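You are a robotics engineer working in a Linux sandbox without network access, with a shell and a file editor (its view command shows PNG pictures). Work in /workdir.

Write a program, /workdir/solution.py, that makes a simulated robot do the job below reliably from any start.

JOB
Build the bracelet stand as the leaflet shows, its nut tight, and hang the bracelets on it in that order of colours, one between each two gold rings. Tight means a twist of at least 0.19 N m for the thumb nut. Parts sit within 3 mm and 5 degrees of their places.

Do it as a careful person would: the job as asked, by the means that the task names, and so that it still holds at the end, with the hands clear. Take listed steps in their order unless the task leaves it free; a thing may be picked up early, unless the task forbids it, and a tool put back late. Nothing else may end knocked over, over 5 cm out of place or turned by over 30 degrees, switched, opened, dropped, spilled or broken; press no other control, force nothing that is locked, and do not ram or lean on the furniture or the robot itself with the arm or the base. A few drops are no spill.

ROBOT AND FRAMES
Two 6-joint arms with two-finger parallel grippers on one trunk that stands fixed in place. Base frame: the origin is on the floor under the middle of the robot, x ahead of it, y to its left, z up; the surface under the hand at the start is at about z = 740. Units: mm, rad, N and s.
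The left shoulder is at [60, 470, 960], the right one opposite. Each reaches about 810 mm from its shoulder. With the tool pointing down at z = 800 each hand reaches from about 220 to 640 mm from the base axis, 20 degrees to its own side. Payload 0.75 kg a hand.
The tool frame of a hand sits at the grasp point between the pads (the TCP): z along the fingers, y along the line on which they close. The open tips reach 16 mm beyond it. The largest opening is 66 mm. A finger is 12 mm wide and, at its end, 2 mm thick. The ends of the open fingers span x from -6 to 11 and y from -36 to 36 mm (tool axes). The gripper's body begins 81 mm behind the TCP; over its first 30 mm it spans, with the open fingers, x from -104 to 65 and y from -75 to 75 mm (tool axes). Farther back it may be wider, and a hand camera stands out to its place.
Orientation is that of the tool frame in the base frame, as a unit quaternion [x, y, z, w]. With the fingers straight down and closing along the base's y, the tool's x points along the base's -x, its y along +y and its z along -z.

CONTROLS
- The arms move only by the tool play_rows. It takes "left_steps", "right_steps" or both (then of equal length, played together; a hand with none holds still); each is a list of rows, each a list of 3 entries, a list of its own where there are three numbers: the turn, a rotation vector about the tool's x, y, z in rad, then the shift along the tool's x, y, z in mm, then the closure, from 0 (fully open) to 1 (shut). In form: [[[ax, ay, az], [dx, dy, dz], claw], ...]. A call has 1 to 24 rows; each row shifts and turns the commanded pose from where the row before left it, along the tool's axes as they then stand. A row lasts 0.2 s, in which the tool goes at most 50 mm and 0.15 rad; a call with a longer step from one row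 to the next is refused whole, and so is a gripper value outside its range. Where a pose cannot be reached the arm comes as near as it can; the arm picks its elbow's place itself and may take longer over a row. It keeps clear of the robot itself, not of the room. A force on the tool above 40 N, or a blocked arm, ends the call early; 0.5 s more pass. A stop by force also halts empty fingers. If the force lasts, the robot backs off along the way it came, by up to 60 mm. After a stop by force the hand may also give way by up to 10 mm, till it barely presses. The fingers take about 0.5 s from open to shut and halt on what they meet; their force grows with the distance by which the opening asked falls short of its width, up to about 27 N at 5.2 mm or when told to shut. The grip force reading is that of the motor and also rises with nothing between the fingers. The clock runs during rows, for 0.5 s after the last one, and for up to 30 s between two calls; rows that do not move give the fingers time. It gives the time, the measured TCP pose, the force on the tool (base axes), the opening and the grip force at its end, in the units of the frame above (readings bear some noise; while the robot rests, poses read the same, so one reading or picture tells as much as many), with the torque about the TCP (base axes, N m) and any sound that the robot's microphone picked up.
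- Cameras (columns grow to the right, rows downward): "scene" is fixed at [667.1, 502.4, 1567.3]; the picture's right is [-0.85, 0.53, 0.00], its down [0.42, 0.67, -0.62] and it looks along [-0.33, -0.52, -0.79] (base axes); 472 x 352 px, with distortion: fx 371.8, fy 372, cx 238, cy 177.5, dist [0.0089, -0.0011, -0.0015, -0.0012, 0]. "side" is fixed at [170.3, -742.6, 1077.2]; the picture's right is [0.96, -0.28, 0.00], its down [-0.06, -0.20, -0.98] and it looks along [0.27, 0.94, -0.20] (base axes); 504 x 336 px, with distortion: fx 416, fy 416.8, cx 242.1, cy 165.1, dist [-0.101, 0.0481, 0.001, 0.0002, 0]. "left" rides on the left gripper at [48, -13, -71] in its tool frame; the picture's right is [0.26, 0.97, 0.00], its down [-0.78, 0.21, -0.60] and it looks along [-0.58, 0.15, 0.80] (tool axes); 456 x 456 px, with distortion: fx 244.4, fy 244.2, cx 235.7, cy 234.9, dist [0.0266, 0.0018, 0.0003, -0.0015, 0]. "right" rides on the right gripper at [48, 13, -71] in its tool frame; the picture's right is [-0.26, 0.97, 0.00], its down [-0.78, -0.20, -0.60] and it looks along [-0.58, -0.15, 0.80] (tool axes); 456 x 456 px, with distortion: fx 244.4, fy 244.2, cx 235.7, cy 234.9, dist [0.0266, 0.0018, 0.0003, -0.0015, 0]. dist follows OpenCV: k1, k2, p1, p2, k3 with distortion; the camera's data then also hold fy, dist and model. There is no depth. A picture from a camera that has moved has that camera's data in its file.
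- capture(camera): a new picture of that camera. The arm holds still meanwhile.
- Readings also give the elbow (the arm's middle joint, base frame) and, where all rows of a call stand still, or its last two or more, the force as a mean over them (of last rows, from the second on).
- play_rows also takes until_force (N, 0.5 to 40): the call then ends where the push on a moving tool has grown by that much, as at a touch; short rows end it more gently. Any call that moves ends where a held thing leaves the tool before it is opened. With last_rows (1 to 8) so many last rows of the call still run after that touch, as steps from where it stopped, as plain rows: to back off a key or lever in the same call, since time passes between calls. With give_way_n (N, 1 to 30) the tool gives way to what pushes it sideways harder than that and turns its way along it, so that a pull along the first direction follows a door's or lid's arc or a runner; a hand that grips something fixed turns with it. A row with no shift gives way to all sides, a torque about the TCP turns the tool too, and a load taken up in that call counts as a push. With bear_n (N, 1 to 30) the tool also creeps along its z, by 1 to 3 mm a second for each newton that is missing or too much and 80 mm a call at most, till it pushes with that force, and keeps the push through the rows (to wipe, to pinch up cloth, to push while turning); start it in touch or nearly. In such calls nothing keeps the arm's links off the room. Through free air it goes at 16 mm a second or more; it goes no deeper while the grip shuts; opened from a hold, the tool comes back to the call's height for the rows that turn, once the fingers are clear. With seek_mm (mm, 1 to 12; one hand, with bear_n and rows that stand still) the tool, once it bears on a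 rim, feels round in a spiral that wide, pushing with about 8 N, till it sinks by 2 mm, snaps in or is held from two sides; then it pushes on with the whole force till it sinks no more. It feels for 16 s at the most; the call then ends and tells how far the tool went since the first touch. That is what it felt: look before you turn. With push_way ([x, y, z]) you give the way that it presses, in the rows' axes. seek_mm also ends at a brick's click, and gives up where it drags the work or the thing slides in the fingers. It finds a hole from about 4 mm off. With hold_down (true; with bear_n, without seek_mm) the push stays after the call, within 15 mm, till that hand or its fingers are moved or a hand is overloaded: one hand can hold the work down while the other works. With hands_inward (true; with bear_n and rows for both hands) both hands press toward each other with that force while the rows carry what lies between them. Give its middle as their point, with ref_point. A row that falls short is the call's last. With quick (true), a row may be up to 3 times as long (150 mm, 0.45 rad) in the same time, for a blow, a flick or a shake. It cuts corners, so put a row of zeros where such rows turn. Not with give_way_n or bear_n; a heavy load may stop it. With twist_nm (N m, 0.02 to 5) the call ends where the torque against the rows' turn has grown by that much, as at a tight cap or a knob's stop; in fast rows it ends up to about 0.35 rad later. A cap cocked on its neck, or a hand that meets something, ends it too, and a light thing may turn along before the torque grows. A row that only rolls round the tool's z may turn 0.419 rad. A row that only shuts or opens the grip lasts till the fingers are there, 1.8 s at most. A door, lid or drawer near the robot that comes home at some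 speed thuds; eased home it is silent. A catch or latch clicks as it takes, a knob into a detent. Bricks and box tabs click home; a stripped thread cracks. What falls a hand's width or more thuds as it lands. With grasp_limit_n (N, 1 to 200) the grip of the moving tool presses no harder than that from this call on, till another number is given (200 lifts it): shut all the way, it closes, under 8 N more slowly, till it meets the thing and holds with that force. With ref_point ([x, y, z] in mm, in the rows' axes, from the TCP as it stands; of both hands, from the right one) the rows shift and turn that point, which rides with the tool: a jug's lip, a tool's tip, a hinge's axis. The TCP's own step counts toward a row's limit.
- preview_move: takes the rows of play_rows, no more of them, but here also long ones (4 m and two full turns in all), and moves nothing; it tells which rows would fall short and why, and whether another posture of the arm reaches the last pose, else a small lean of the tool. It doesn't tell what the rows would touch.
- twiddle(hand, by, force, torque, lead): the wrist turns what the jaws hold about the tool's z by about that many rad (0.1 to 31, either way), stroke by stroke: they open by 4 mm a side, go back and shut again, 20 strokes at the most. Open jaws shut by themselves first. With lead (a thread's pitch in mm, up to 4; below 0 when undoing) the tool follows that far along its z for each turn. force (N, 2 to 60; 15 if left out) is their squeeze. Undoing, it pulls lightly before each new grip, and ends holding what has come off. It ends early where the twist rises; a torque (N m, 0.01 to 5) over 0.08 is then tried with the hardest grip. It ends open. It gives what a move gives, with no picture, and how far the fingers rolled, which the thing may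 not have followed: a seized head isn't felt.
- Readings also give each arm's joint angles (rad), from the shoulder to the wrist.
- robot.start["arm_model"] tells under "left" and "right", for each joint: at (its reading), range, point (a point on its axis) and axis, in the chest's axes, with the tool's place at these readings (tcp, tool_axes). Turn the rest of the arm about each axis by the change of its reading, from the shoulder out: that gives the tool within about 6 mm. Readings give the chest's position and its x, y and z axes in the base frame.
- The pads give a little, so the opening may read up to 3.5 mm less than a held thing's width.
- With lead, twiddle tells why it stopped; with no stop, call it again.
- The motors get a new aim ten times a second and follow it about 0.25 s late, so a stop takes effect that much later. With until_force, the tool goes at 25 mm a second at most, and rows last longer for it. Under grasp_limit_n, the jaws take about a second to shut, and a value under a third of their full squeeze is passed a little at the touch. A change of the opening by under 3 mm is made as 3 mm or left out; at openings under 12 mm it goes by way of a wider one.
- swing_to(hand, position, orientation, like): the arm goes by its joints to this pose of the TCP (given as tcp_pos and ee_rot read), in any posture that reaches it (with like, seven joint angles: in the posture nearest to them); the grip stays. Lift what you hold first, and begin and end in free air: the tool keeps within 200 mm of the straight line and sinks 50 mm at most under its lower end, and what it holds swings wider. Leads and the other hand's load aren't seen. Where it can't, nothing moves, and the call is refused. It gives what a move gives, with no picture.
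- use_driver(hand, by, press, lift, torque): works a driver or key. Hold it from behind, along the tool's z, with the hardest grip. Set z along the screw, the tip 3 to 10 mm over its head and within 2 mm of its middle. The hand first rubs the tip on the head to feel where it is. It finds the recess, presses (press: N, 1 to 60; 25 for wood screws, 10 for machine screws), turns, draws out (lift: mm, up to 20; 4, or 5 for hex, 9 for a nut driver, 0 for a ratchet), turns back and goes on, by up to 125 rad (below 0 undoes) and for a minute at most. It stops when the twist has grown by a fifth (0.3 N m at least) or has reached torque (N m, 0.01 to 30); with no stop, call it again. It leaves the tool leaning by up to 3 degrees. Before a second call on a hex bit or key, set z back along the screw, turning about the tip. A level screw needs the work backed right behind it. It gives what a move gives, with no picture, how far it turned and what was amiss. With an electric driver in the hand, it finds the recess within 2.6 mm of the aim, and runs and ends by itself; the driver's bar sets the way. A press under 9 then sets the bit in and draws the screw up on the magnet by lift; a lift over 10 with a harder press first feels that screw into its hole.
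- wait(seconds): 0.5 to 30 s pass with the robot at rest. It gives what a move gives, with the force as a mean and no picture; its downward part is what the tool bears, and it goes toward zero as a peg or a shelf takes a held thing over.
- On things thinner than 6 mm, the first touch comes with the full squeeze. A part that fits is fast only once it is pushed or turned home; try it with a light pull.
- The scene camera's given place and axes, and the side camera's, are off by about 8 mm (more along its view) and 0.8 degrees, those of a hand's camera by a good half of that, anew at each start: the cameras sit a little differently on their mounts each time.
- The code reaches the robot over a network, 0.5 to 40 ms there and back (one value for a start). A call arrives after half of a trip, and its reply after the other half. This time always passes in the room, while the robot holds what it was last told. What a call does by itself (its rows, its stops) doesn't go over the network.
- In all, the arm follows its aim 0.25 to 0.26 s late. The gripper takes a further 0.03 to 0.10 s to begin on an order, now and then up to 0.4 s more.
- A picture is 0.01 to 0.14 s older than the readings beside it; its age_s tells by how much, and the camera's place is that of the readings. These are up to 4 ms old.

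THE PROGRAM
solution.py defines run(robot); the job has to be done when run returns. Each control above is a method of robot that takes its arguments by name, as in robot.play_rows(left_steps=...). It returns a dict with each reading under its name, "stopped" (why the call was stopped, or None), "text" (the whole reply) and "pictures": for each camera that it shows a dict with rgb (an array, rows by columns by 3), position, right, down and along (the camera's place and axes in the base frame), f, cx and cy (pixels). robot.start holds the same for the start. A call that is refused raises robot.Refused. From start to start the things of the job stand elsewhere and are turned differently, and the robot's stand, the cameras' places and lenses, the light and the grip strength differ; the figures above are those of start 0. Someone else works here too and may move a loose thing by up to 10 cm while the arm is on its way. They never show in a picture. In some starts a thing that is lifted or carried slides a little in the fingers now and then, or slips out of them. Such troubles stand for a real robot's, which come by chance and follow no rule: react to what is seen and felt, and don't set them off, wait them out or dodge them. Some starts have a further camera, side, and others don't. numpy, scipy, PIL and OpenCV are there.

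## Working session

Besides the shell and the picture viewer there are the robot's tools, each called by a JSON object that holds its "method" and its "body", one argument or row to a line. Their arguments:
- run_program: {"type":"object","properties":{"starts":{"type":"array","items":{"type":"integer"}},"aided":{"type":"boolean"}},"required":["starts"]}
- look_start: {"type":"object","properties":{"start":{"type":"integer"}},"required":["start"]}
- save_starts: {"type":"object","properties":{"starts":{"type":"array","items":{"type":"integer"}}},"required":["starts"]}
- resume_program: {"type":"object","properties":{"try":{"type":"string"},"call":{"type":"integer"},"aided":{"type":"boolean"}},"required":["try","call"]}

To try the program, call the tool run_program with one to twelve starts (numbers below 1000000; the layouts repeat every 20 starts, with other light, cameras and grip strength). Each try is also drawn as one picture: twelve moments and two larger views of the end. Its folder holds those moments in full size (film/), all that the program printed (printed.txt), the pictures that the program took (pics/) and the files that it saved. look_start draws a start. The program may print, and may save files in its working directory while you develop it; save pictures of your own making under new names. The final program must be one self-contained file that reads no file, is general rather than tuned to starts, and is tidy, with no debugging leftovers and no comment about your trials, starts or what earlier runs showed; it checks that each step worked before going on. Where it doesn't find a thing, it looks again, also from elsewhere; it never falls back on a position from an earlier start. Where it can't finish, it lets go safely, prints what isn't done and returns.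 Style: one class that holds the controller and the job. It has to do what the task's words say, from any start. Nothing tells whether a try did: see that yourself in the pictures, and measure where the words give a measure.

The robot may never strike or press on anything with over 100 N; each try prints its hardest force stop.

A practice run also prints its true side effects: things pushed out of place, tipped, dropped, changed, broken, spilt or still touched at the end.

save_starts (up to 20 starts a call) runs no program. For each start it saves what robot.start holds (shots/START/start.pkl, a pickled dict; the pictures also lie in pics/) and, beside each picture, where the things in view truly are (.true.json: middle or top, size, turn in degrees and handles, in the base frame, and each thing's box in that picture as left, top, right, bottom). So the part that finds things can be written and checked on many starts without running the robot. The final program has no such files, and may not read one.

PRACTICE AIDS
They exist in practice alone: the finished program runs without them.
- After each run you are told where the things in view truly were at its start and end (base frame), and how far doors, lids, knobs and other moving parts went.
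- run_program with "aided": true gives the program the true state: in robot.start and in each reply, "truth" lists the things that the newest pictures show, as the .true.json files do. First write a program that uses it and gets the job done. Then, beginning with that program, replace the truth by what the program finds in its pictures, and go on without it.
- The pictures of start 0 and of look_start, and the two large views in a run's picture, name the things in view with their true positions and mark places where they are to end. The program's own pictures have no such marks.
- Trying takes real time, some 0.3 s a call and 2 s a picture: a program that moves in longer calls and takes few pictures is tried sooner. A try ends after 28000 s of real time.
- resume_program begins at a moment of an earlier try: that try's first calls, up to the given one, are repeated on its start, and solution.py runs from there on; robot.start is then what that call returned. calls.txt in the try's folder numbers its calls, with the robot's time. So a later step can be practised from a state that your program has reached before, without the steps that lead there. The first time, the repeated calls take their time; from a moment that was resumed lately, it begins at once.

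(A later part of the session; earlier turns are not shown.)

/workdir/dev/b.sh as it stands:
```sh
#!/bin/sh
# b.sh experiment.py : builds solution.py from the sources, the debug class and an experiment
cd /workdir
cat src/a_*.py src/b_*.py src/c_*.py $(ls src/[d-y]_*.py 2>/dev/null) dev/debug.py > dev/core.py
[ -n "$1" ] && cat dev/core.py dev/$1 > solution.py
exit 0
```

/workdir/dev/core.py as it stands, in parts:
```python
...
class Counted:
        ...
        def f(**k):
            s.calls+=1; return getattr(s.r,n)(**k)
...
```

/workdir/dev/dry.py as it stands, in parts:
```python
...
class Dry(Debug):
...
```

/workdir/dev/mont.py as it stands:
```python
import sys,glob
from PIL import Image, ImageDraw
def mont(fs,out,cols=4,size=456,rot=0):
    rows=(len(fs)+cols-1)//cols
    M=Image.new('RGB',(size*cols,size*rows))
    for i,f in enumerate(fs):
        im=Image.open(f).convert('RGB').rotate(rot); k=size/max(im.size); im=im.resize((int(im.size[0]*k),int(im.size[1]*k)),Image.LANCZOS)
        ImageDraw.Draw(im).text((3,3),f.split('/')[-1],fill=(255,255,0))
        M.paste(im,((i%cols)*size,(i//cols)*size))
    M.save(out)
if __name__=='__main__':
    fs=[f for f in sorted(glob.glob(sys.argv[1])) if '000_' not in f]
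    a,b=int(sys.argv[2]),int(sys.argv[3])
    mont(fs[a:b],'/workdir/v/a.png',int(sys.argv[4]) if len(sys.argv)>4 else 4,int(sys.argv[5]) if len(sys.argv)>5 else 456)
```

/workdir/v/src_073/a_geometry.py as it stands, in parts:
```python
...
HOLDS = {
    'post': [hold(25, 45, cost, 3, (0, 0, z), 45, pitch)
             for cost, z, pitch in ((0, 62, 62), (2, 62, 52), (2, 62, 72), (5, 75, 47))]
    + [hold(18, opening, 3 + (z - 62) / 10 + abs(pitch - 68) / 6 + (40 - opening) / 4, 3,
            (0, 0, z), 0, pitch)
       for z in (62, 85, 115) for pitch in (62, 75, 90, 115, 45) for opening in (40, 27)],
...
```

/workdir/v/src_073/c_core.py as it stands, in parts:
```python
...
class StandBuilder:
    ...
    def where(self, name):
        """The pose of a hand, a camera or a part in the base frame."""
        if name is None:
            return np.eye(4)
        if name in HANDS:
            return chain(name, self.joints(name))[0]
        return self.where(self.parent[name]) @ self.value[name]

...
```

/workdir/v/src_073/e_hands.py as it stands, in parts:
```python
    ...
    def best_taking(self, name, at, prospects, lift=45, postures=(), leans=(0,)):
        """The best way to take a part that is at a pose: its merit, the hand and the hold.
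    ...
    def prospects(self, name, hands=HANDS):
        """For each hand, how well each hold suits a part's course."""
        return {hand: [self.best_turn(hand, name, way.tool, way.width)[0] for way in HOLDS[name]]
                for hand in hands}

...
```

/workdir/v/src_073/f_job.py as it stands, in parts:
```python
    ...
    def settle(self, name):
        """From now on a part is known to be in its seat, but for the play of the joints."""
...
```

View /workdir/runs/073_start301/film.png

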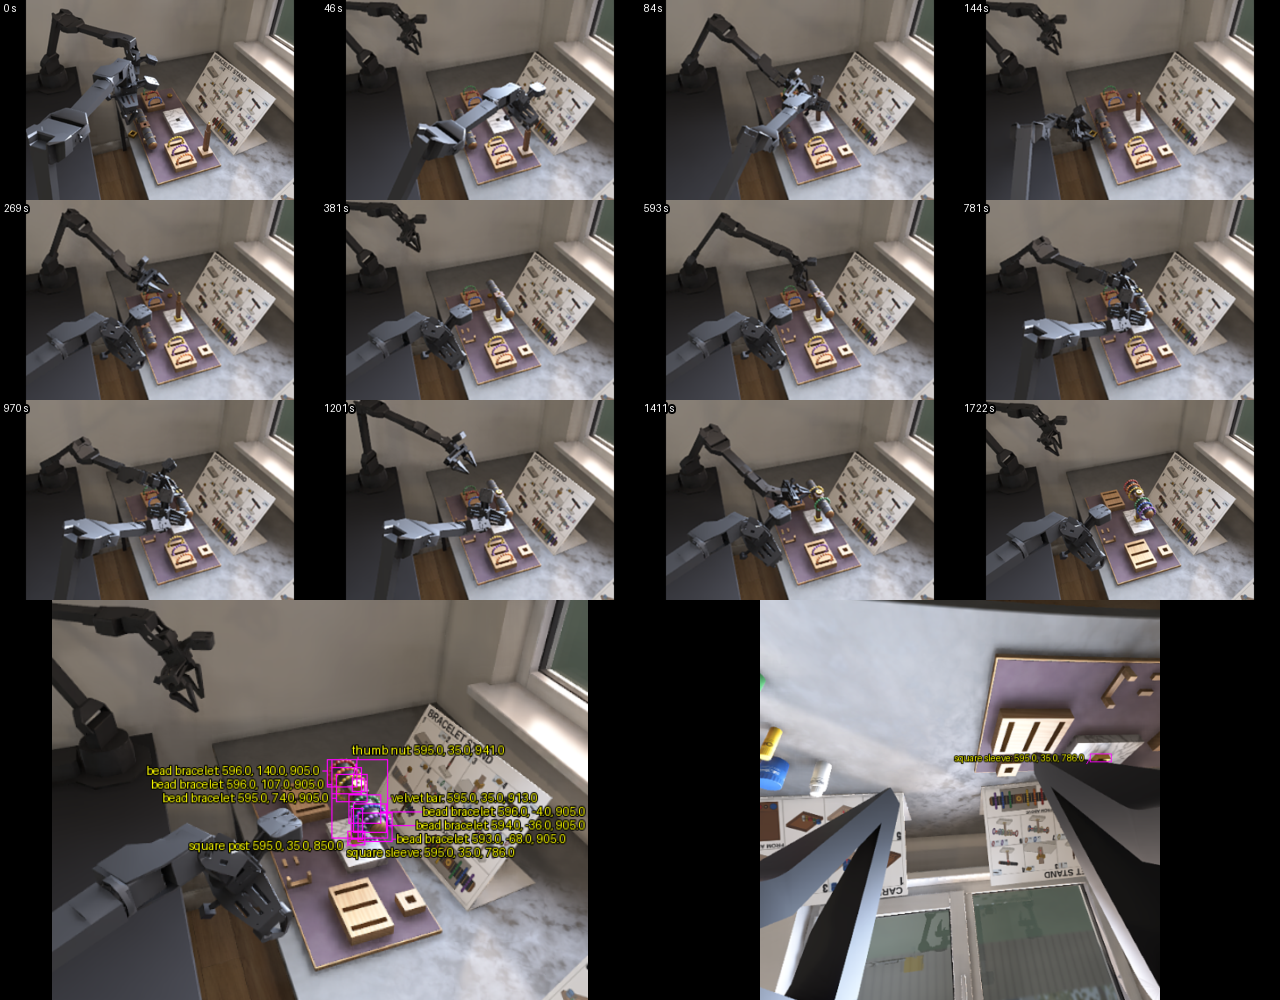

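{"method": "run_program", "body": {
  "starts": [312,313,314,315,316,317,318,319,321,325,329,336]
}}

```text
start 312: the program ran to its end; ended at 1230 s after 691 calls; force stops 0; side effects: none; picture: runs/074_start312/film.png
truly, at the start (base frame, mm): square post middle [538.0, -175.0, 846.0], turned -90.0 degrees; square sleeve middle [304.0, 223.0, 760.0], turned -95.0 degrees; velvet bar middle [330.0, 35.0, 780.0], turned -90.0 degrees; bead bracelet middle [427.0, 230.0, 792.0], turned -171.0 degrees; bead bracelet middle [427.0, -210.0, 792.0], turned -171.0 degrees; bead bracelet middle [427.0, -110.0, 792.0], turned -171.0 degrees; bead bracelet middle [427.0, 280.0, 792.0], turned -171.0 degrees; bead bracelet middle [427.0, 180.0, 792.0], turned -171.0 degrees; bead bracelet middle [427.0, -160.0, 792.0], turned -171.0 degrees; thumb nut middle [520.0, 263.0, 760.0], turned 146.0 degrees; bracelet board middle [435.0, 35.0, 761.0], turned -90.0 degrees; marble foot middle [495.0, 35.0, 765.0], turned -90.0 degrees
truly, at the end (base frame, mm): square post middle [495.0, 35.0, 850.0], turned -92.0 degrees; square sleeve middle [494.0, 36.0, 786.0], turned -2.0 degrees; velvet bar middle [495.0, 35.0, 913.0], turned -90.0 degrees; bead bracelet middle [494.0, 139.0, 905.0], turned 0.0 degrees; bead bracelet middle [495.0, 107.0, 905.0], turned -180.0 degrees; bead bracelet middle [495.0, 74.0, 905.0], turned 179.0 degrees; bead bracelet middle [494.0, -4.0, 905.0], turned 179.0 degrees; bead bracelet middle [494.0, -36.0, 905.0], turned 179.0 degrees; bead bracelet middle [494.0, -69.0, 905.0], turned -1.0 degrees; thumb nut middle [495.0, 35.0, 941.0], turned 177.0 degrees

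start 313: the program ran to its end; ended at 1440 s after 823 calls; force stops 0; side effects: none; picture: runs/074_start313/film.png
truly, at the start (base frame, mm): square post middle [538.0, -175.0, 846.0], turned -90.0 degrees; square sleeve middle [514.0, 320.0, 760.0], turned -81.0 degrees; velvet bar middle [330.0, 35.0, 780.0], turned -90.0 degrees; bead bracelet middle [427.0, 230.0, 792.0], turned -172.0 degrees; bead bracelet middle [427.0, -210.0, 792.0], turned -172.0 degrees; bead bracelet middle [427.0, -110.0, 792.0], turned -172.0 degrees; bead bracelet middle [427.0, 280.0, 792.0], turned -172.0 degrees; bead bracelet middle [427.0, 180.0, 792.0], turned -172.0 degrees; bead bracelet middle [427.0, -160.0, 792.0], turned -172.0 degrees; thumb nut middle [535.0, 260.0, 760.0], turned 90.0 degrees; bracelet board middle [435.0, 35.0, 761.0], turned -90.0 degrees; marble foot middle [495.0, 35.0, 765.0], turned -90.0 degrees; bracelet stand leaflet middle [706.0, 86.0, 873.0], turned -92.0 degrees
truly, at the end (base frame, mm): square post middle [495.0, 35.0, 850.0], turned -91.0 degrees; square sleeve middle [495.0, 35.0, 786.0], turned -1.0 degrees; velvet bar middle [495.0, 35.0, 913.0], turned -89.0 degrees; bead bracelet middle [492.0, 140.0, 905.0], turned 2.0 degrees; bead bracelet middle [493.0, 107.0, 905.0], turned -178.0 degrees; bead bracelet middle [495.0, 75.0, 905.0], turned -177.0 degrees; bead bracelet middle [497.0, -3.0, 905.0], turned -179.0 degrees; bead bracelet middle [496.0, -36.0, 905.0], turned -179.0 degrees; bead bracelet middle [497.0, -69.0, 905.0], turned 0.0 degrees; thumb nut middle [495.0, 35.0, 941.0], turned 156.0 degrees
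Mishap: the nut is not where it should be.

start 314: the program ran to its end; ended at 1348 s after 777 calls; force stops 0; side effects: none; picture: runs/074_start314/film.png
truly, at the start (base frame, mm): square post middle [538.0, -175.0, 846.0], turned -90.0 degrees; square sleeve middle [583.0, 50.0, 757.0], turned -139.0 degrees; velvet bar middle [330.0, 35.0, 780.0], turned -90.0 degrees; bead bracelet middle [427.0, 230.0, 792.0], turned -177.0 degrees; bead bracelet middle [427.0, -210.0, 792.0], turned -177.0 degrees; bead bracelet middle [427.0, -110.0, 792.0], turned -177.0 degrees; bead bracelet middle [427.0, 280.0, 792.0], turned -177.0 degrees; bead bracelet middle [427.0, 180.0, 792.0], turned -177.0 degrees; bead bracelet middle [427.0, -160.0, 792.0], turned -177.0 degrees; thumb nut middle [535.0, 260.0, 760.0], turned 90.0 degrees; bracelet board middle [435.0, 35.0, 761.0], turned -90.0 degrees; marble foot middle [495.0, 35.0, 765.0], turned -90.0 degrees; bracelet stand leaflet middle [727.0, 38.0, 873.0], turned -92.0 degrees
truly, at the end (base frame, mm): square post middle [495.0, 35.0, 850.0], turned -90.0 degrees; square sleeve middle [495.0, 35.0, 786.0], turned 180.0 degrees; velvet bar middle [495.0, 35.0, 913.0], turned -91.0 degrees; bead bracelet middle [496.0, 139.0, 905.0], turned -1.0 degrees; bead bracelet middle [496.0, 107.0, 905.0], turned -180.0 degrees; bead bracelet middle [497.0, 74.0, 905.0], turned 180.0 degrees; bead bracelet middle [494.0, -5.0, 905.0], turned 179.0 degrees; bead bracelet middle [493.0, -37.0, 905.0], turned 178.0 degrees; bead bracelet middle [493.0, -69.0, 905.0], turned -2.0 degrees; thumb nut middle [495.0, 35.0, 941.0], turned 125.0 degrees; oil vial middle [445.0, -645.0, 774.0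], turned -90.0 degrees

start 315: the program ran to its end; ended at 1354 s after 737 calls; force stops 0; side effects: none; picture: runs/074_start315/film.png
truly, at the start (base frame, mm): square post middle [538.0, -175.0, 846.0], turned -90.0 degrees; square sleeve middle [573.0, 333.0, 755.0], turned -19.0 degrees; velvet bar middle [330.0, 35.0, 780.0], turned -90.0 degrees; bead bracelet middle [427.0, 230.0, 792.0], turned -173.0 degrees; bead bracelet middle [427.0, -210.0, 792.0], turned -173.0 degrees; bead bracelet middle [427.0, -110.0, 792.0], turned -173.0 degrees; bead bracelet middle [427.0, 280.0, 792.0], turned -173.0 degrees; bead bracelet middle [427.0, 180.0, 792.0], turned -173.0 degrees; bead bracelet middle [427.0, -160.0, 792.0], turned -173.0 degrees; thumb nut middle [535.0, 260.0, 760.0], turned 90.0 degrees; bracelet board middle [435.0, 35.0, 761.0], turned -90.0 degrees; marble foot middle [495.0, 35.0, 765.0], turned -90.0 degrees
truly, at the end (base frame, mm): square post middle [495.0, 35.0, 850.0], turned -91.0 degrees; square sleeve middle [495.0, 35.0, 786.0], turned -91.0 degrees; velvet bar middle [495.0, 35.0, 913.0], turned -91.0 degrees; bead bracelet middle [497.0, 138.0, 905.0], turned -2.0 degrees; bead bracelet middle [496.0, 106.0, 905.0], turned 180.0 degrees; bead bracelet middle [496.0, 74.0, 905.0], turned -179.0 degrees; bead bracelet middle [494.0, -4.0, 905.0], turned 179.0 degrees; bead bracelet middle [493.0, -36.0, 905.0], turned 178.0 degrees; bead bracelet middle [493.0, -69.0, 905.0], turned -3.0 degrees; thumb nut middle [495.0, 35.0, 941.0], turned 118.0 degrees
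Mishap: the nut has slipped out of the fingers.

start 316: the program ran to its end; ended at 1459 s after 811 calls; force stops 0; side effects: none; picture: runs/074_start316/film.png
truly, at the start (base frame, mm): square post middle [638.0, -175.0, 846.0], turned -90.0 degrees; square sleeve middle [371.0, 32.0, 748.0], turned 61.0 degrees; velvet bar middle [430.0, 35.0, 780.0], turned -90.0 degrees; bead bracelet middle [527.0, 230.0, 792.0], turned -178.0 degrees; bead bracelet middle [527.0, -210.0, 792.0], turned -178.0 degrees; bead bracelet middle [527.0, -110.0, 792.0], turned -178.0 degrees; bead bracelet middle [527.0, 280.0, 792.0], turned -178.0 degrees; bead bracelet middle [527.0, 180.0, 792.0], turned -178.0 degrees; bead bracelet middle [527.0, -160.0, 792.0], turned -178.0 degrees; thumb nut middle [635.0, 260.0, 760.0], turned 90.0 degrees; bracelet board middle [535.0, 35.0, 761.0], turned -90.0 degrees; marble foot middle [595.0, 35.0, 765.0], turned -90.0 degrees
truly, at the end (base frame, mm): square post middle [594.0, 35.0, 850.0], turned -91.0 degrees; square sleeve middle [594.0, 35.0, 786.0], turned 88.0 degrees; velvet bar middle [594.0, 35.0, 913.0], turned -91.0 degrees; bead bracelet middle [596.0, 139.0, 905.0], turned -1.0 degrees; bead bracelet middle [596.0, 106.0, 905.0], turned 180.0 degrees; bead bracelet middle [595.0, 75.0, 905.0], turned -180.0 degrees; bead bracelet middle [594.0, -4.0, 905.0], turned 178.0 degrees; bead bracelet middle [593.0, -37.0, 905.0], turned 178.0 degrees; bead bracelet middle [591.0, -70.0, 905.0], turned -3.0 degrees; thumb nut middle [594.0, 35.0, 941.0], turned 141.0 degrees

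start 317: the program ran to its end; ended at 1301 s after 735 calls; force stops 0; side effects: none; picture: runs/074_start317/film.png
truly, at the start (base frame, mm): square post middle [538.0, -175.0, 846.0], turned -90.0 degrees; square sleeve middle [477.0, 345.0, 748.0], turned 176.0 degrees; velvet bar middle [330.0, 35.0, 780.0], turned -90.0 degrees; bead bracelet middle [427.0, 230.0, 792.0], turned -177.0 degrees; bead bracelet middle [427.0, -210.0, 792.0], turned -177.0 degrees; bead bracelet middle [427.0, -110.0, 792.0], turned -177.0 degrees; bead bracelet middle [427.0, 280.0, 792.0], turned -177.0 degrees; bead bracelet middle [427.0, 180.0, 792.0], turned -177.0 degrees; bead bracelet middle [427.0, -160.0, 792.0], turned -177.0 degrees; thumb nut middle [554.0, 276.0, 760.0], turned 72.0 degrees; bracelet board middle [435.0, 35.0, 761.0], turned -90.0 degrees; marble foot middle [495.0, 35.0, 765.0], turned -90.0 degrees
truly, at the end (base frame, mm): square post middle [495.0, 35.0, 850.0], turned -92.0 degrees; square sleeve middle [495.0, 35.0, 786.0], turned -91.0 degrees; velvet bar middle [495.0, 35.0, 913.0], turned -89.0 degrees; bead bracelet middle [494.0, 140.0, 905.0], turned 2.0 degrees; bead bracelet middle [494.0, 106.0, 905.0], turned -179.0 degrees; bead bracelet middle [495.0, 75.0, 905.0], turned -179.0 degrees; bead bracelet middle [496.0, -4.0, 905.0], turned -180.0 degrees; bead bracelet middle [496.0, -36.0, 905.0], turned 180.0 degrees; bead bracelet middle [496.0, -67.0, 905.0], turned 0.0 degrees; thumb nut middle [495.0, 35.0, 941.0], turned 97.0 degrees; oil vial middle [445.0, -645.0, 774.0], turned -90.0 degrees

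start 318: the program ran to its end; ended at 367 s after 169 calls; force stops 0; side effects: tbar post is still touched; picture: runs/074_start318/film.png
truly, at the start (base frame, mm): square post middle [538.0, -125.0, 846.0], turned -90.0 degrees; square sleeve middle [533.0, 256.0, 760.0], turned -105.0 degrees; velvet bar middle [330.0, 85.0, 780.0], turned -90.0 degrees; bead bracelet middle [427.0, 280.0, 792.0], turned -174.0 degrees; bead bracelet middle [427.0, -160.0, 792.0], turned -174.0 degrees; bead bracelet middle [427.0, -60.0, 792.0], turned -174.0 degrees; bead bracelet middle [427.0, 330.0, 792.0], turned -174.0 degrees; bead bracelet middle [427.0, 230.0, 792.0], turned -174.0 degrees; bead bracelet middle [427.0, -110.0, 792.0], turned -174.0 degrees; thumb nut middle [535.0, 310.0, 760.0], turned 90.0 degrees; bracelet board middle [435.0, 85.0, 761.0], turned -90.0 degrees; marble foot middle [495.0, 85.0, 765.0], turned -90.0 degrees; bracelet stand leaflet middle [723.0, 103.0, 873.0], turned -98.0 degrees
truly, at the end (base frame, mm): square post middle [384.0, 95.0, 873.0], turned -1.0 degrees; square sleeve middle [533.0, 256.0, 760.0], turned -105.0 degrees; velvet bar middle [330.0, 85.0, 780.0], turned -90.0 degrees; bead bracelet middle [427.0, 281.0, 792.0], turned -90.0 degrees; bead bracelet middle [427.0, -159.0, 792.0], turned -90.0 degrees; bead bracelet middle [427.0, -59.0, 792.0], turned -90.0 degrees; bead bracelet middle [427.0, 331.0, 792.0], turned -90.0 degrees; bead bracelet middle [427.0, 231.0, 792.0], turned -90.0 degrees; bead bracelet middle [427.0, -109.0, 792.0], turned -90.0 degrees; thumb nut middle [535.0, 310.0, 760.0], turned 90.0 degrees; bracelet board middle [435.0, 85.0, 761.0], turned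 -90.0 degrees; marble foot middle [495.0, 85.0, 765.0], turned -90.0 degrees; bracelet stand leaflet middle [723.0, 103.0, 873.0], turned -98.0 degrees
Mishap: the post is not where it should be.
Mishap: the post is not where it should be.
Mishap: the post is not where it should be.
Mishap: the post is not where it should be.
Mishap: the post is not where it should be.
Mishap: the post is not where it should be.
Mishap: the post is not where it should be.
Mishap: the post is not where it should be.
Stopped: the post is not where it should be. Not done: putting the post into the foot, sliding the sleeve down the post, setting the bar on the post, screwing the nut tight, hanging the green bracelet, hanging the yellow bracelet, hanging the blue bracelet, hanging the orange bracelet, hanging the purple bracelet, hanging the red bracelet, looking the stand over.

start 319: the program ran to its end; ended at 1296 s after 792 calls; force stops 0; side effects: none; picture: runs/074_start319/film.png
truly, at the start (base frame, mm): square post middle [538.0, -175.0, 846.0], turned -90.0 degrees; square sleeve middle [509.0, 350.0, 748.0], turned 143.0 degrees; velvet bar middle [330.0, 35.0, 780.0], turned -90.0 degrees; bead bracelet middle [427.0, 230.0, 792.0], turned -177.0 degrees; bead bracelet middle [427.0, -210.0, 792.0], turned -177.0 degrees; bead bracelet middle [427.0, -110.0, 792.0], turned -177.0 degrees; bead bracelet middle [427.0, 280.0, 792.0], turned -177.0 degrees; bead bracelet middle [427.0, 180.0, 792.0], turned -177.0 degrees; bead bracelet middle [427.0, -160.0, 792.0], turned -177.0 degrees; thumb nut middle [518.0, 278.0, 760.0], turned -109.0 degrees; bracelet board middle [435.0, 35.0, 761.0], turned -90.0 degrees; marble foot middle [495.0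, 35.0, 765.0], turned -90.0 degrees
truly, at the end (base frame, mm): square post middle [495.0, 35.0, 850.0], turned -91.0 degrees; square sleeve middle [495.0, 36.0, 786.0], turned 178.0 degrees; velvet bar middle [495.0, 35.0, 913.0], turned -89.0 degrees; bead bracelet middle [492.0, 140.0, 905.0], turned 1.0 degrees; bead bracelet middle [493.0, 107.0, 905.0], turned -178.0 degrees; bead bracelet middle [494.0, 74.0, 905.0], turned -179.0 degrees; bead bracelet middle [495.0, -3.0, 905.0], turned -179.0 degrees; bead bracelet middle [496.0, -34.0, 905.0], turned -179.0 degrees; bead bracelet middle [497.0, -68.0, 905.0], turned 0.0 degrees; thumb nut middle [495.0, 35.0, 941.0], turned -62.0 degrees; oil vial middle [445.0, -645.0, 774.0], turned -90.0 degrees

start 321: the program ran to its end; ended at 1566 s after 862 calls; force stops 0; side effects: none; picture: runs/074_start321/film.png
truly, at the start (base frame, mm): square post middle [638.0, -175.0, 846.0], turned -90.0 degrees; square sleeve middle [370.0, 42.0, 748.0], turned 132.0 degrees; velvet bar middle [430.0, 35.0, 780.0], turned -90.0 degrees; bead bracelet middle [527.0, 230.0, 792.0], turned -178.0 degrees; bead bracelet middle [527.0, -210.0, 792.0], turned -178.0 degrees; bead bracelet middle [527.0, -110.0, 792.0], turned -178.0 degrees; bead bracelet middle [527.0, 280.0, 792.0], turned -178.0 degrees; bead bracelet middle [527.0, 180.0, 792.0], turned -178.0 degrees; bead bracelet middle [527.0, -160.0, 792.0], turned -178.0 degrees; thumb nut middle [631.0, 245.0, 760.0], turned -30.0 degrees; bracelet board middle [535.0, 35.0, 761.0], turned -90.0 degrees; marble foot middle [595.0, 35.0, 765.0], turned -90.0 degrees
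truly, at the end (base frame, mm): square post middle [595.0, 35.0, 850.0], turned -91.0 degrees; square sleeve middle [595.0, 35.0, 786.0], turned -91.0 degrees; velvet bar middle [594.0, 35.0, 913.0], turned -91.0 degrees; bead bracelet middle [596.0, 139.0, 905.0], turned 1.0 degrees; bead bracelet middle [595.0, 106.0, 905.0], turned 180.0 degrees; bead bracelet middle [595.0, 74.0, 905.0], turned 179.0 degrees; bead bracelet middle [594.0, -4.0, 905.0], turned 178.0 degrees; bead bracelet middle [593.0, -37.0, 905.0], turned 178.0 degrees; bead bracelet middle [592.0, -68.0, 905.0], turned -1.0 degrees; thumb nut middle [595.0, 35.0, 941.0], turned 66.0 degrees

start 325: the program ran to its end; ended at 1519 s after 830 calls; force stops 0; side effects: none; picture: runs/074_start325/film.png
truly, at the start (base frame, mm): square post middle [638.0, -175.0, 846.0], turned -90.0 degrees; square sleeve middle [564.0, 356.0, 748.0], turned 64.0 degrees; velvet bar middle [430.0, 35.0, 780.0], turned -90.0 degrees; bead bracelet middle [527.0, 230.0, 792.0], turned -178.0 degrees; bead bracelet middle [527.0, -210.0, 792.0], turned -178.0 degrees; bead bracelet middle [527.0, -110.0, 792.0], turned -178.0 degrees; bead bracelet middle [527.0, 280.0, 792.0], turned -178.0 degrees; bead bracelet middle [527.0, 180.0, 792.0], turned -178.0 degrees; bead bracelet middle [527.0, -160.0, 792.0], turned -178.0 degrees; thumb nut middle [635.0, 260.0, 760.0], turned 90.0 degrees; bracelet board middle [535.0, 35.0, 761.0], turned -90.0 degrees; marble foot middle [595.0, 35.0, 765.0], turned -90.0 degrees
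truly, at the end (base frame, mm): square post middle [594.0, 35.0, 850.0], turned -93.0 degrees; square sleeve middle [594.0, 35.0, 786.0], turned 87.0 degrees; velvet bar middle [594.0, 35.0, 913.0], turned -91.0 degrees; bead bracelet middle [595.0, 137.0, 905.0], turned -1.0 degrees; bead bracelet middle [595.0, 106.0, 905.0], turned -180.0 degrees; bead bracelet middle [595.0, 73.0, 905.0], turned 179.0 degrees; bead bracelet middle [594.0, -4.0, 905.0], turned 179.0 degrees; bead bracelet middle [593.0, -37.0, 905.0], turned 178.0 degrees; bead bracelet middle [593.0, -69.0, 905.0], turned -3.0 degrees; thumb nut middle [594.0, 35.0, 941.0], turned 130.0 degrees
Mishap: a place is out of reach.
Mishap: a place is out of reach.

start 329: the program ran to its end; ended at 1338 s after 789 calls; force stops 0; side effects: none; picture: runs/074_start329/film.png
truly, at the start (base frame, mm): square post middle [588.0, -175.0, 846.0], turned -90.0 degrees; square sleeve middle [463.0, 138.0, 760.0], turned 78.0 degrees; velvet bar middle [380.0, 35.0, 780.0], turned -90.0 degrees; bead bracelet middle [477.0, 230.0, 792.0], turned -175.0 degrees; bead bracelet middle [477.0, -210.0, 792.0], turned -175.0 degrees; bead bracelet middle [477.0, -110.0, 792.0], turned -175.0 degrees; bead bracelet middle [477.0, 280.0, 792.0], turned -175.0 degrees; bead bracelet middle [477.0, 180.0, 792.0], turned -175.0 degrees; bead bracelet middle [477.0, -160.0, 792.0], turned -175.0 degrees; thumb nut middle [572.0, 267.0, 760.0], turned -85.0 degrees; bracelet board middle [485.0, 35.0, 761.0], turned -90.0 degrees; marble foot middle [545.0, 35.0, 765.0], turned -90.0 degrees
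truly, at the end (base frame, mm): square post middle [544.0, 36.0, 850.0], turned -91.0 degrees; square sleeve middle [544.0, 36.0, 786.0], turned 177.0 degrees; velvet bar middle [545.0, 36.0, 913.0], turned -91.0 degrees; bead bracelet middle [547.0, 139.0, 905.0], turned 0.0 degrees; bead bracelet middle [545.0, 107.0, 905.0], turned 179.0 degrees; bead bracelet middle [545.0, 74.0, 905.0], turned 179.0 degrees; bead bracelet middle [545.0, -3.0, 905.0], turned 179.0 degrees; bead bracelet middle [543.0, -35.0, 905.0], turned 178.0 degrees; bead bracelet middle [542.0, -68.0, 905.0], turned -2.0 degrees; thumb nut middle [544.0, 36.0, 941.0], turned -42.0 degrees

start 336: the program ran to its end; ended at 1457 s after 875 calls; force stops 0; side effects: none; picture: runs/074_start336/film.png
truly, at the start (base frame, mm): square post middle [638.0, -175.0, 846.0], turned -90.0 degrees; square sleeve middle [371.0, 32.0, 748.0], turned 61.0 degrees; velvet bar middle [430.0, 35.0, 780.0], turned -90.0 degrees; bead bracelet middle [527.0, 230.0, 792.0], turned -178.0 degrees; bead bracelet middle [527.0, -210.0, 792.0], turned -178.0 degrees; bead bracelet middle [527.0, -110.0, 792.0], turned -178.0 degrees; bead bracelet middle [527.0, 280.0, 792.0], turned -178.0 degrees; bead bracelet middle [527.0, 180.0, 792.0], turned -178.0 degrees; bead bracelet middle [527.0, -160.0, 792.0], turned -178.0 degrees; thumb nut middle [635.0, 260.0, 760.0], turned 90.0 degrees; bracelet board middle [535.0, 35.0, 761.0], turned -90.0 degrees; marble foot middle [595.0, 35.0, 765.0], turned -90.0 degrees
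truly, at the end (base frame, mm): square post middle [595.0, 35.0, 850.0], turned -90.0 degrees; square sleeve middle [595.0, 35.0, 786.0], turned 89.0 degrees; velvet bar middle [595.0, 35.0, 913.0], turned -90.0 degrees; bead bracelet middle [596.0, 139.0, 905.0], turned 1.0 degrees; bead bracelet middle [595.0, 107.0, 905.0], turned -179.0 degrees; bead bracelet middle [595.0, 74.0, 905.0], turned -179.0 degrees; bead bracelet middle [595.0, -4.0, 905.0], turned 179.0 degrees; bead bracelet middle [594.0, -35.0, 905.0], turned 179.0 degrees; bead bracelet middle [594.0, -69.0, 905.0], turned -2.0 degrees; thumb nut middle [595.0, 35.0, 941.0], turned 143.0 degrees
```

```bash
cd /workdir && for s in 312 313 314 315 316 317 319 321 329 336; do rm -rf runs/074_start$s/pics; done; rm -rf runs/073_start300/pics; du -sh runs; cmp solution.py v/final_073.py && echo same; ls runs/074_start318/pics | grep png | tr '\n' ' '; python dev/mont.py 'runs/074_start318/pics/*.png' 9 29 5 320
```

```text
1.7G	runs
same
000_left.png 000_right.png 000_scene.png 000_side.png 001_left.png 002_right.png 003_scene.png 006_left.png 010_right.png 013_left.png 017_right.png 019_left.png 022_right.png 029_right.png 031_right.png 034_right.png 036_right.png 039_right.png 042_right.png 046_left.png 047_right.png 049_left.png 050_right.png 053_left.png 054_right.png 056_left.png 057_right.png 060_left.png 061_right.png 063_left.png 064_right.png 067_left.png 068_right.png 070_left.png 071_right.png 073_left.png 074_right.png 077_left.png 078_right.png 080_left.png 081_right.png 083_left.png 084_right.png 087_left.png 088_right.png 090_left.png 091_right.png 094_left.png 095_right.png 097_left.png 098_right.png 100_left.png 101_right.png 104_left.png 105_right.png 107_left.png 108_right.png 111_left.png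 112_right.png 117_right.png 120_right.png 124_left.png 125_right.png 130_right.png 132_right.png 136_left.png 137_right.png 142_right.png 144_right.png 148_left.png 149_right.png 154_right.png 156_right.png 160_left.png 161_right.png 166_right.png 168_right.png 172_left.png 173_right.png 177_right.png 180_right.png 183_left.png 184_right.png 189_right.png 191_right.png 195_left.png 196_right.png 202_right.png 
```

View /workdir/runs/074_start318/film.png

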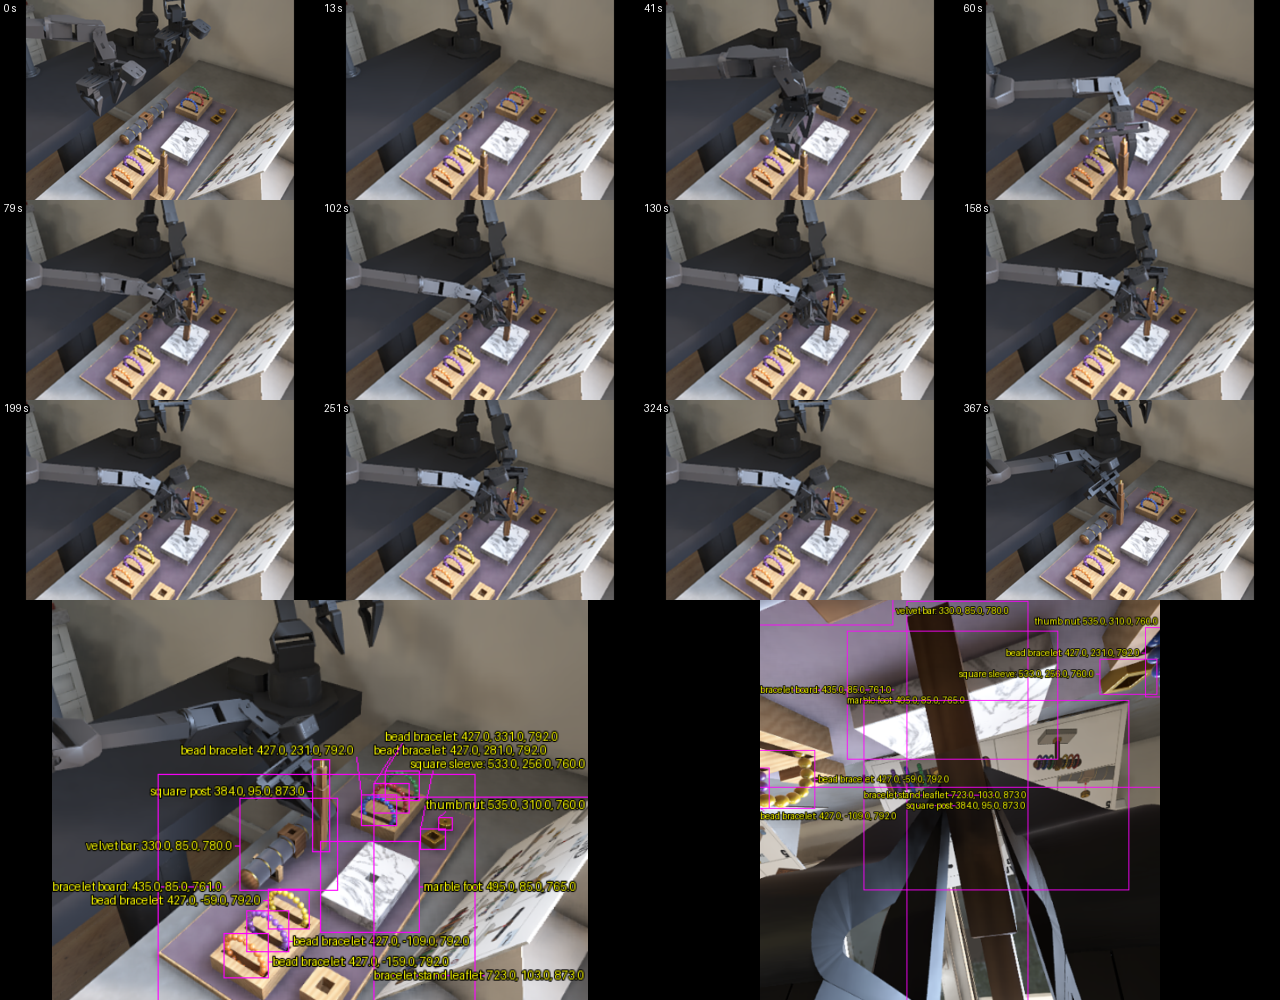

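View /workdir/v/a.png

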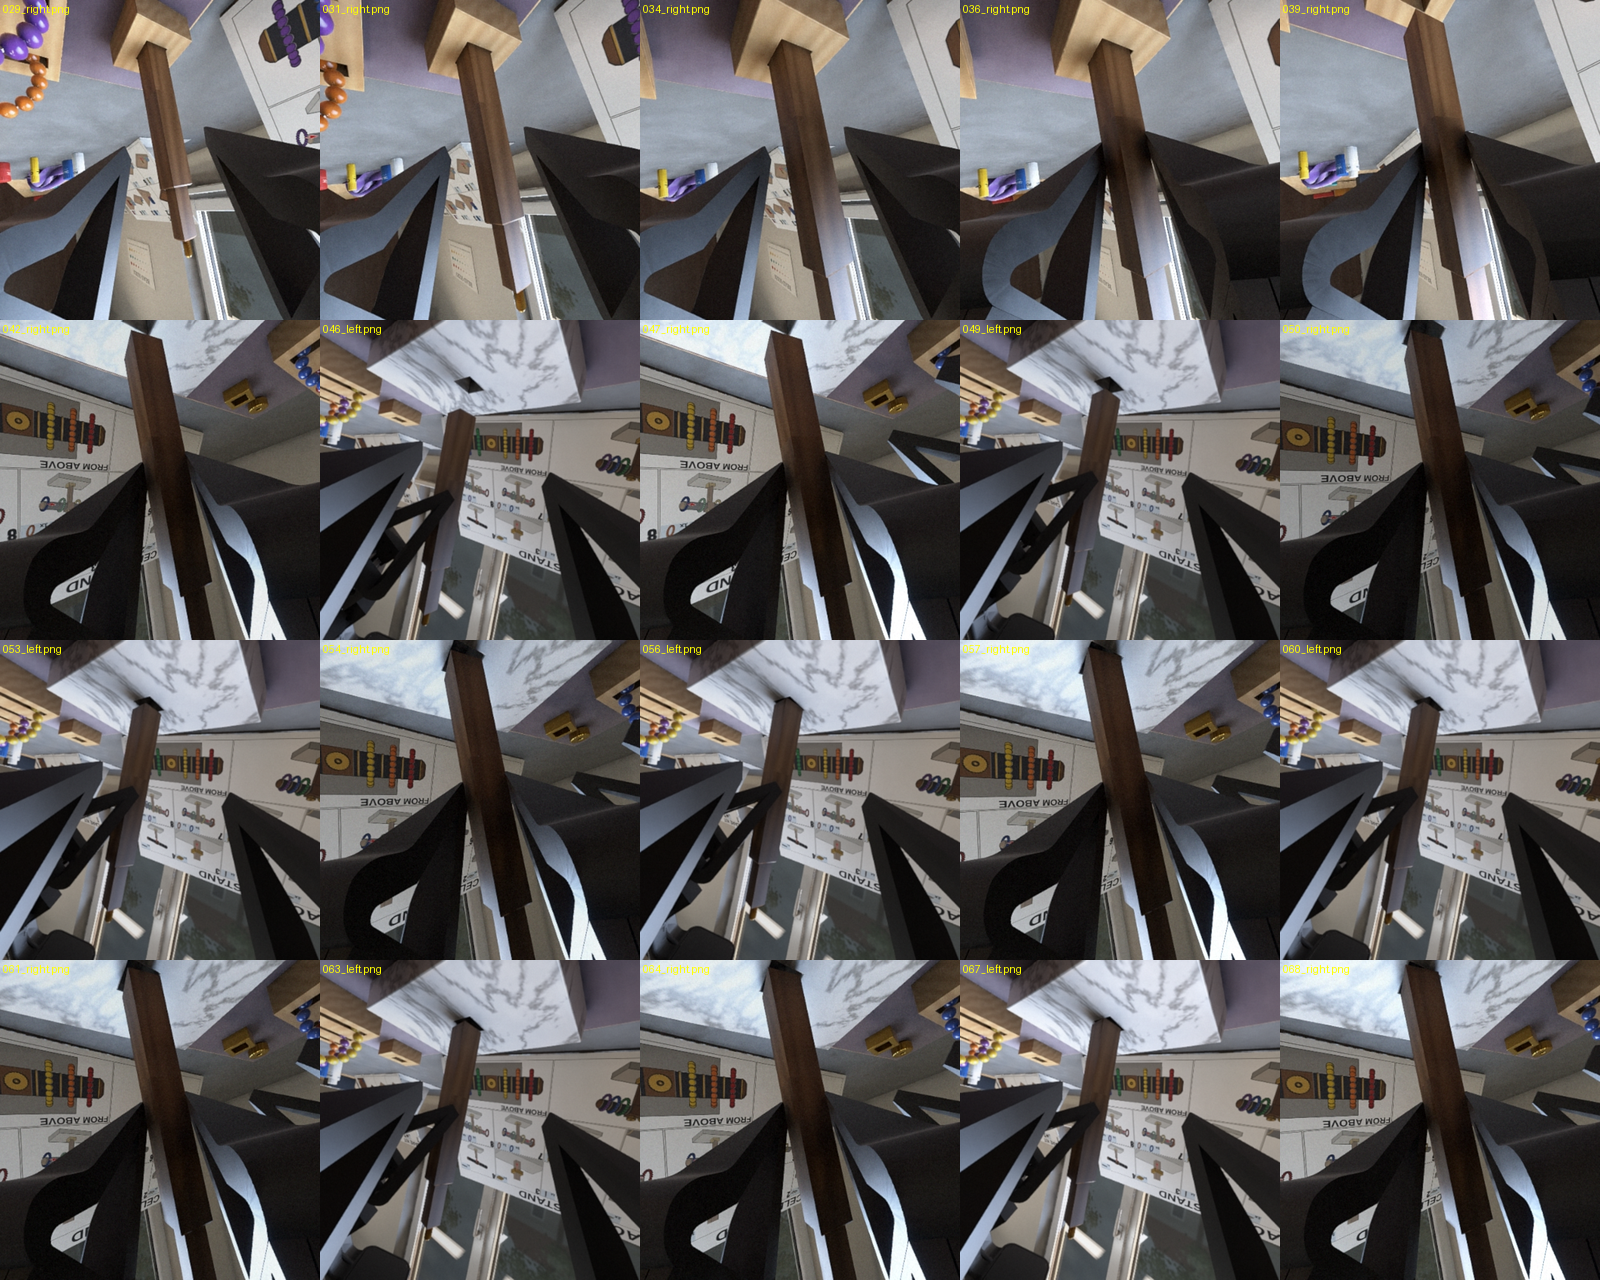

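```bash
cd /workdir && python - <<'E'
import cv2,numpy as np,glob
fs=sorted(glob.glob('runs/074_start318/pics/*.png'))
R=[f for f in fs if 'right' in f and int(f.split('/')[-1][:3]) in (42,54,57,61,68,71,78,81,88,98,108,112)]
L=[f for f in fs if 'left' in f and int(f.split('/')[-1][:3]) in (46,53,56,60,67,70,77,80,87,97,107,111)]
def c(f,x0,y0,w,h):
    im=cv2.imread(f)[y0:y0+h,x0:x0+w]; im=(255*(im/255.)**0.6).astype(np.uint8); im=cv2.resize(im,None,fx=2.4,fy=2.4,interpolation=cv2.INTER_CUBIC); cv2.putText(im,f.split('/')[-1][:5],(3,15),0,.6,(0,0,255),2); return im
r=[c(f,150,0,110,130) for f in R]; l=[c(f,155,55,110,100) for f in L]
cv2.imwrite('v/a.png',np.vstack([np.hstack(r[:6]),np.hstack(l[:6]),np.hstack(r[6:]),np.hstack(l[6:])]))
E
tail -22 runs/074_start318/calls.txt
```

```text
148 302.9 s play_rows
149 302.9 s capture
150 312.3 s play_rows
151 313.8 s play_rows
152 313.8 s capture
153 314.5 s capture
154 318.7 s play_rows
155 324.4 s play_rows
156 326.0 s play_rows
157 326.0 s capture
158 333.2 s play_rows
159 333.3 s capture
160 342.5 s play_rows
161 344.0 s play_rows
162 344.0 s capture
163 344.6 s capture
164 348.8 s play_rows
165 354.5 s play_rows
166 356.0 s play_rows
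167 362.7 s play_rows
168 362.8 s capture
169 366.9 s play_rows
```

View /workdir/v/a.png

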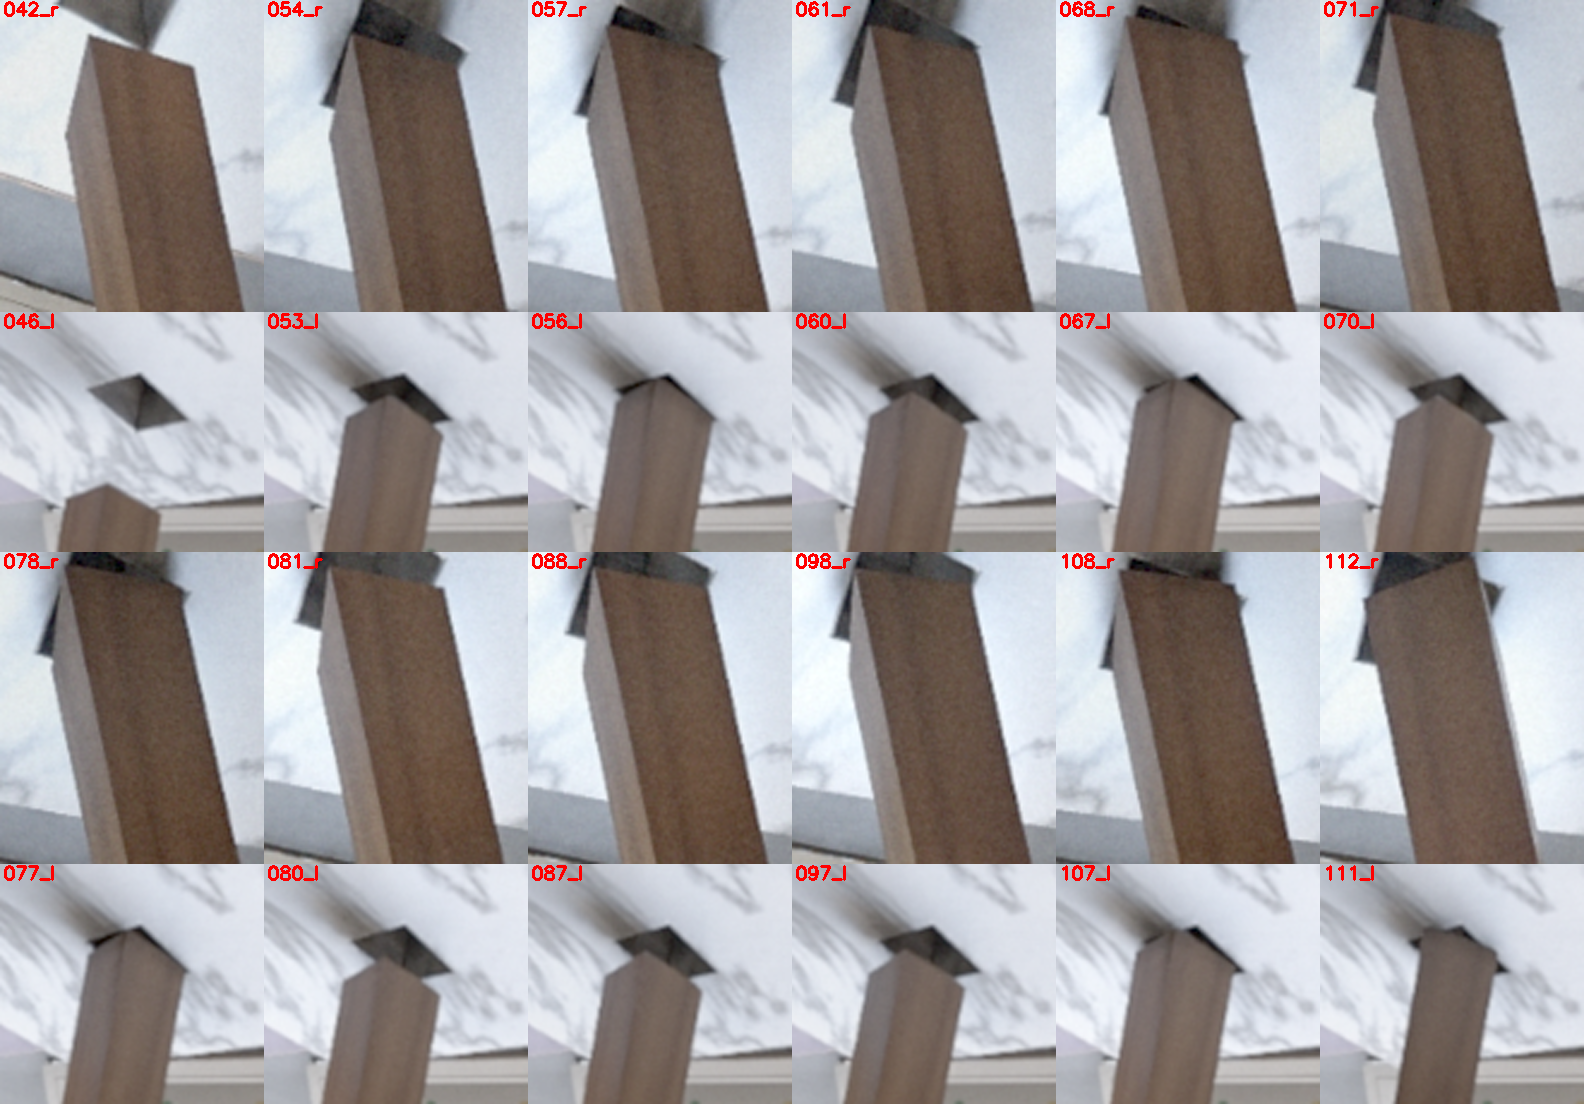

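```bash
cd /workdir && sh dev/b.sh && cat > dev/ph.py <<'E'
import sys; sys.argv=sys.argv[:1]
exec(open('/workdir/dev/dry.py').read())
SHOW=()
for st in range(20):
    b=Dry(st); out=[]
    for name in ('post','sleeve'):
        ALL=HOLDS[name]
        if name=='sleeve': b.settle('post')
        for kind in (lambda w:w.width in(25,45),lambda w:w.width not in(25,45)):
            HOLDS[name]=[w for w in ALL if kind(w)]
            m,h,w=b.best_taking(name,b.where(name),b.prospects(name))
            out.append('%5.1f %s %-17s'%(m,h[0],((b.where(name)@w.tool)[:3,2]*10).round().astype(int).tolist()+[int(w.opening)]) if w else 'none')
        HOLDS[name]=ALL
    print(st,b.site[:2,3],' | '.join(out))
E
cd v && python ../dev/ph.py; cd ..; for f in runs/05[4-9]*/log.txt runs/06*/log.txt runs/070*/log.txt; do w=$(grep -m1 "TURN post" $f | awk '{print int($NF/21)}'); [ -n "$w" ] && echo "diag=$w pecks=$(grep -c 'PECK post' $f)"; done | sort | uniq -c
```

```text
0 [435.  35.]   4.5 r [6, 6, -5, 45]    |  11.6 r [0, 9, -5, 40]    | -16.6 l [-1, -8, -6, 54]  |  10.2 l [5, -6, -6, 40]  
1 [535.  35.]   9.0 r [5, 5, -7, 45]    | -14.5 r [7, 0, -7, 40]    |   1.3 r [8, 0, -6, 62]    |  -6.4 l [5, -6, -6, 52]  
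2 [435.  35.]   4.5 r [6, 6, -5, 45]    |  11.6 r [0, 9, -5, 40]    | -22.5 l [8, -1, -6, 54]   |  -8.2 l [5, -7, -5, 52]  
3 [435.  35.]   4.5 r [6, 6, -5, 45]    |  11.6 r [0, 9, -5, 40]    | -29.0 l [4, -5, -8, 54]   |  11.9 l [0, -8, -6, 40]  
4 [435.  35.]   4.5 r [6, 6, -5, 45]    |  11.6 r [0, 9, -5, 40]    | -27.0 l [6, -1, -8, 62]   | -11.4 l [4, -5, -7, 40]  
5 [535.  35.]   9.0 r [5, 5, -7, 45]    | -14.5 r [7, 0, -7, 40]    | -16.9 l [3, -7, -6, 54]   |   7.9 l [7, -3, -6, 40]  
6 [435.  85.]   6.3 r [5, -5, -7, 45]   |   6.3 r [0, 9, -5, 40]    | -11.1 r [3, 6, -8, 54]    | none
7 [485.  85.]   7.0 r [6, 6, -6, 45]    |  -9.7 r [0, 9, -5, 40]    | -31.7 l [4, -7, -6, 54]   |   3.9 l [4, 0, -9, 52]   
8 [435.  35.]   4.5 r [6, 6, -5, 45]    |  11.6 r [0, 9, -5, 40]    | -32.1 l [2, -9, -5, 54]   |  11.9 l [4, 4, -8, 40]   
9 [485.  35.]  10.0 r [5, 5, -7, 45]    |   4.5 r [9, 0, -5, 40]    | none |  -9.0 l [3, -1, -10, 17] 
10 [435.  35.]   4.5 r [6, 6, -5, 45]    |  11.6 r [0, 9, -5, 40]    | none |  -8.6 r [-2, 7, -7, 52]  
11 [435.  35.]   4.5 r [6, 6, -5, 45]    |  11.6 r [0, 9, -5, 40]    | -21.5 l [4, -7, -6, 54]   |  11.8 l [-2, -8, -6, 40] 
12 [435.  35.]   4.5 r [6, 6, -5, 45]    |  11.6 r [0, 9, -5, 40]    | -23.4 l [5, 4, -8, 54]    |   8.7 l [-1, -8, -6, 40] 
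13 [435.  35.]   4.5 r [6, 6, -5, 45]    |  11.6 r [0, 9, -5, 40]    | -18.0 l [-5, -6, -6, 54]  |  11.9 l [1, -8, -6, 40]  
14 [435.  35.]   4.5 r [6, 6, -5, 45]    |  11.6 r [0, 9, -5, 40]    | none |   0.4 l [3, -7, -7, 40]  
15 [435.  35.]   4.5 r [6, 6, -5, 45]    |  11.6 r [0, 9, -5, 40]    | -45.1 l [3, -9, -4, 54]   |  11.4 l [3, 4, -9, 40]   
16 [535.  35.]   9.0 r [5, 5, -7, 45]    | -14.5 r [7, 0, -7, 40]    |   1.3 r [8, 2, -6, 62]    |   7.3 l [7, -4, -6, 52]  
17 [435.  35.]   4.5 r [6, 6, -5, 45]    |  11.6 r [0, 9, -5, 40]    | -37.3 l [5, -6, -6, 54]   |   8.9 l [-1, -8, -6, 40] 
18 [435.  85.]   6.3 r [5, -5, -7, 45]   |   6.3 r [0, 9, -5, 40]    | none |   7.6 l [-2, -8, -6, 52] 
19 [435.  35.]   4.5 r [6, 6, -5, 45]    |  11.6 r [0, 9, -5, 40]    | -17.0 l [1, -8, -6, 54]   |   6.8 l [6, -5, -6, 40]  
     20 diag=0 pecks=1
      1 diag=0 pecks=3
      2 diag=0 pecks=4
     11 diag=1 pecks=1
      1 diag=1 pecks=16
      4 diag=1 pecks=2
      2 diag=1 pecks=3
      1 diag=1 pecks=5
      1 diag=1 pecks=6
      1 diag=1 pecks=7
```

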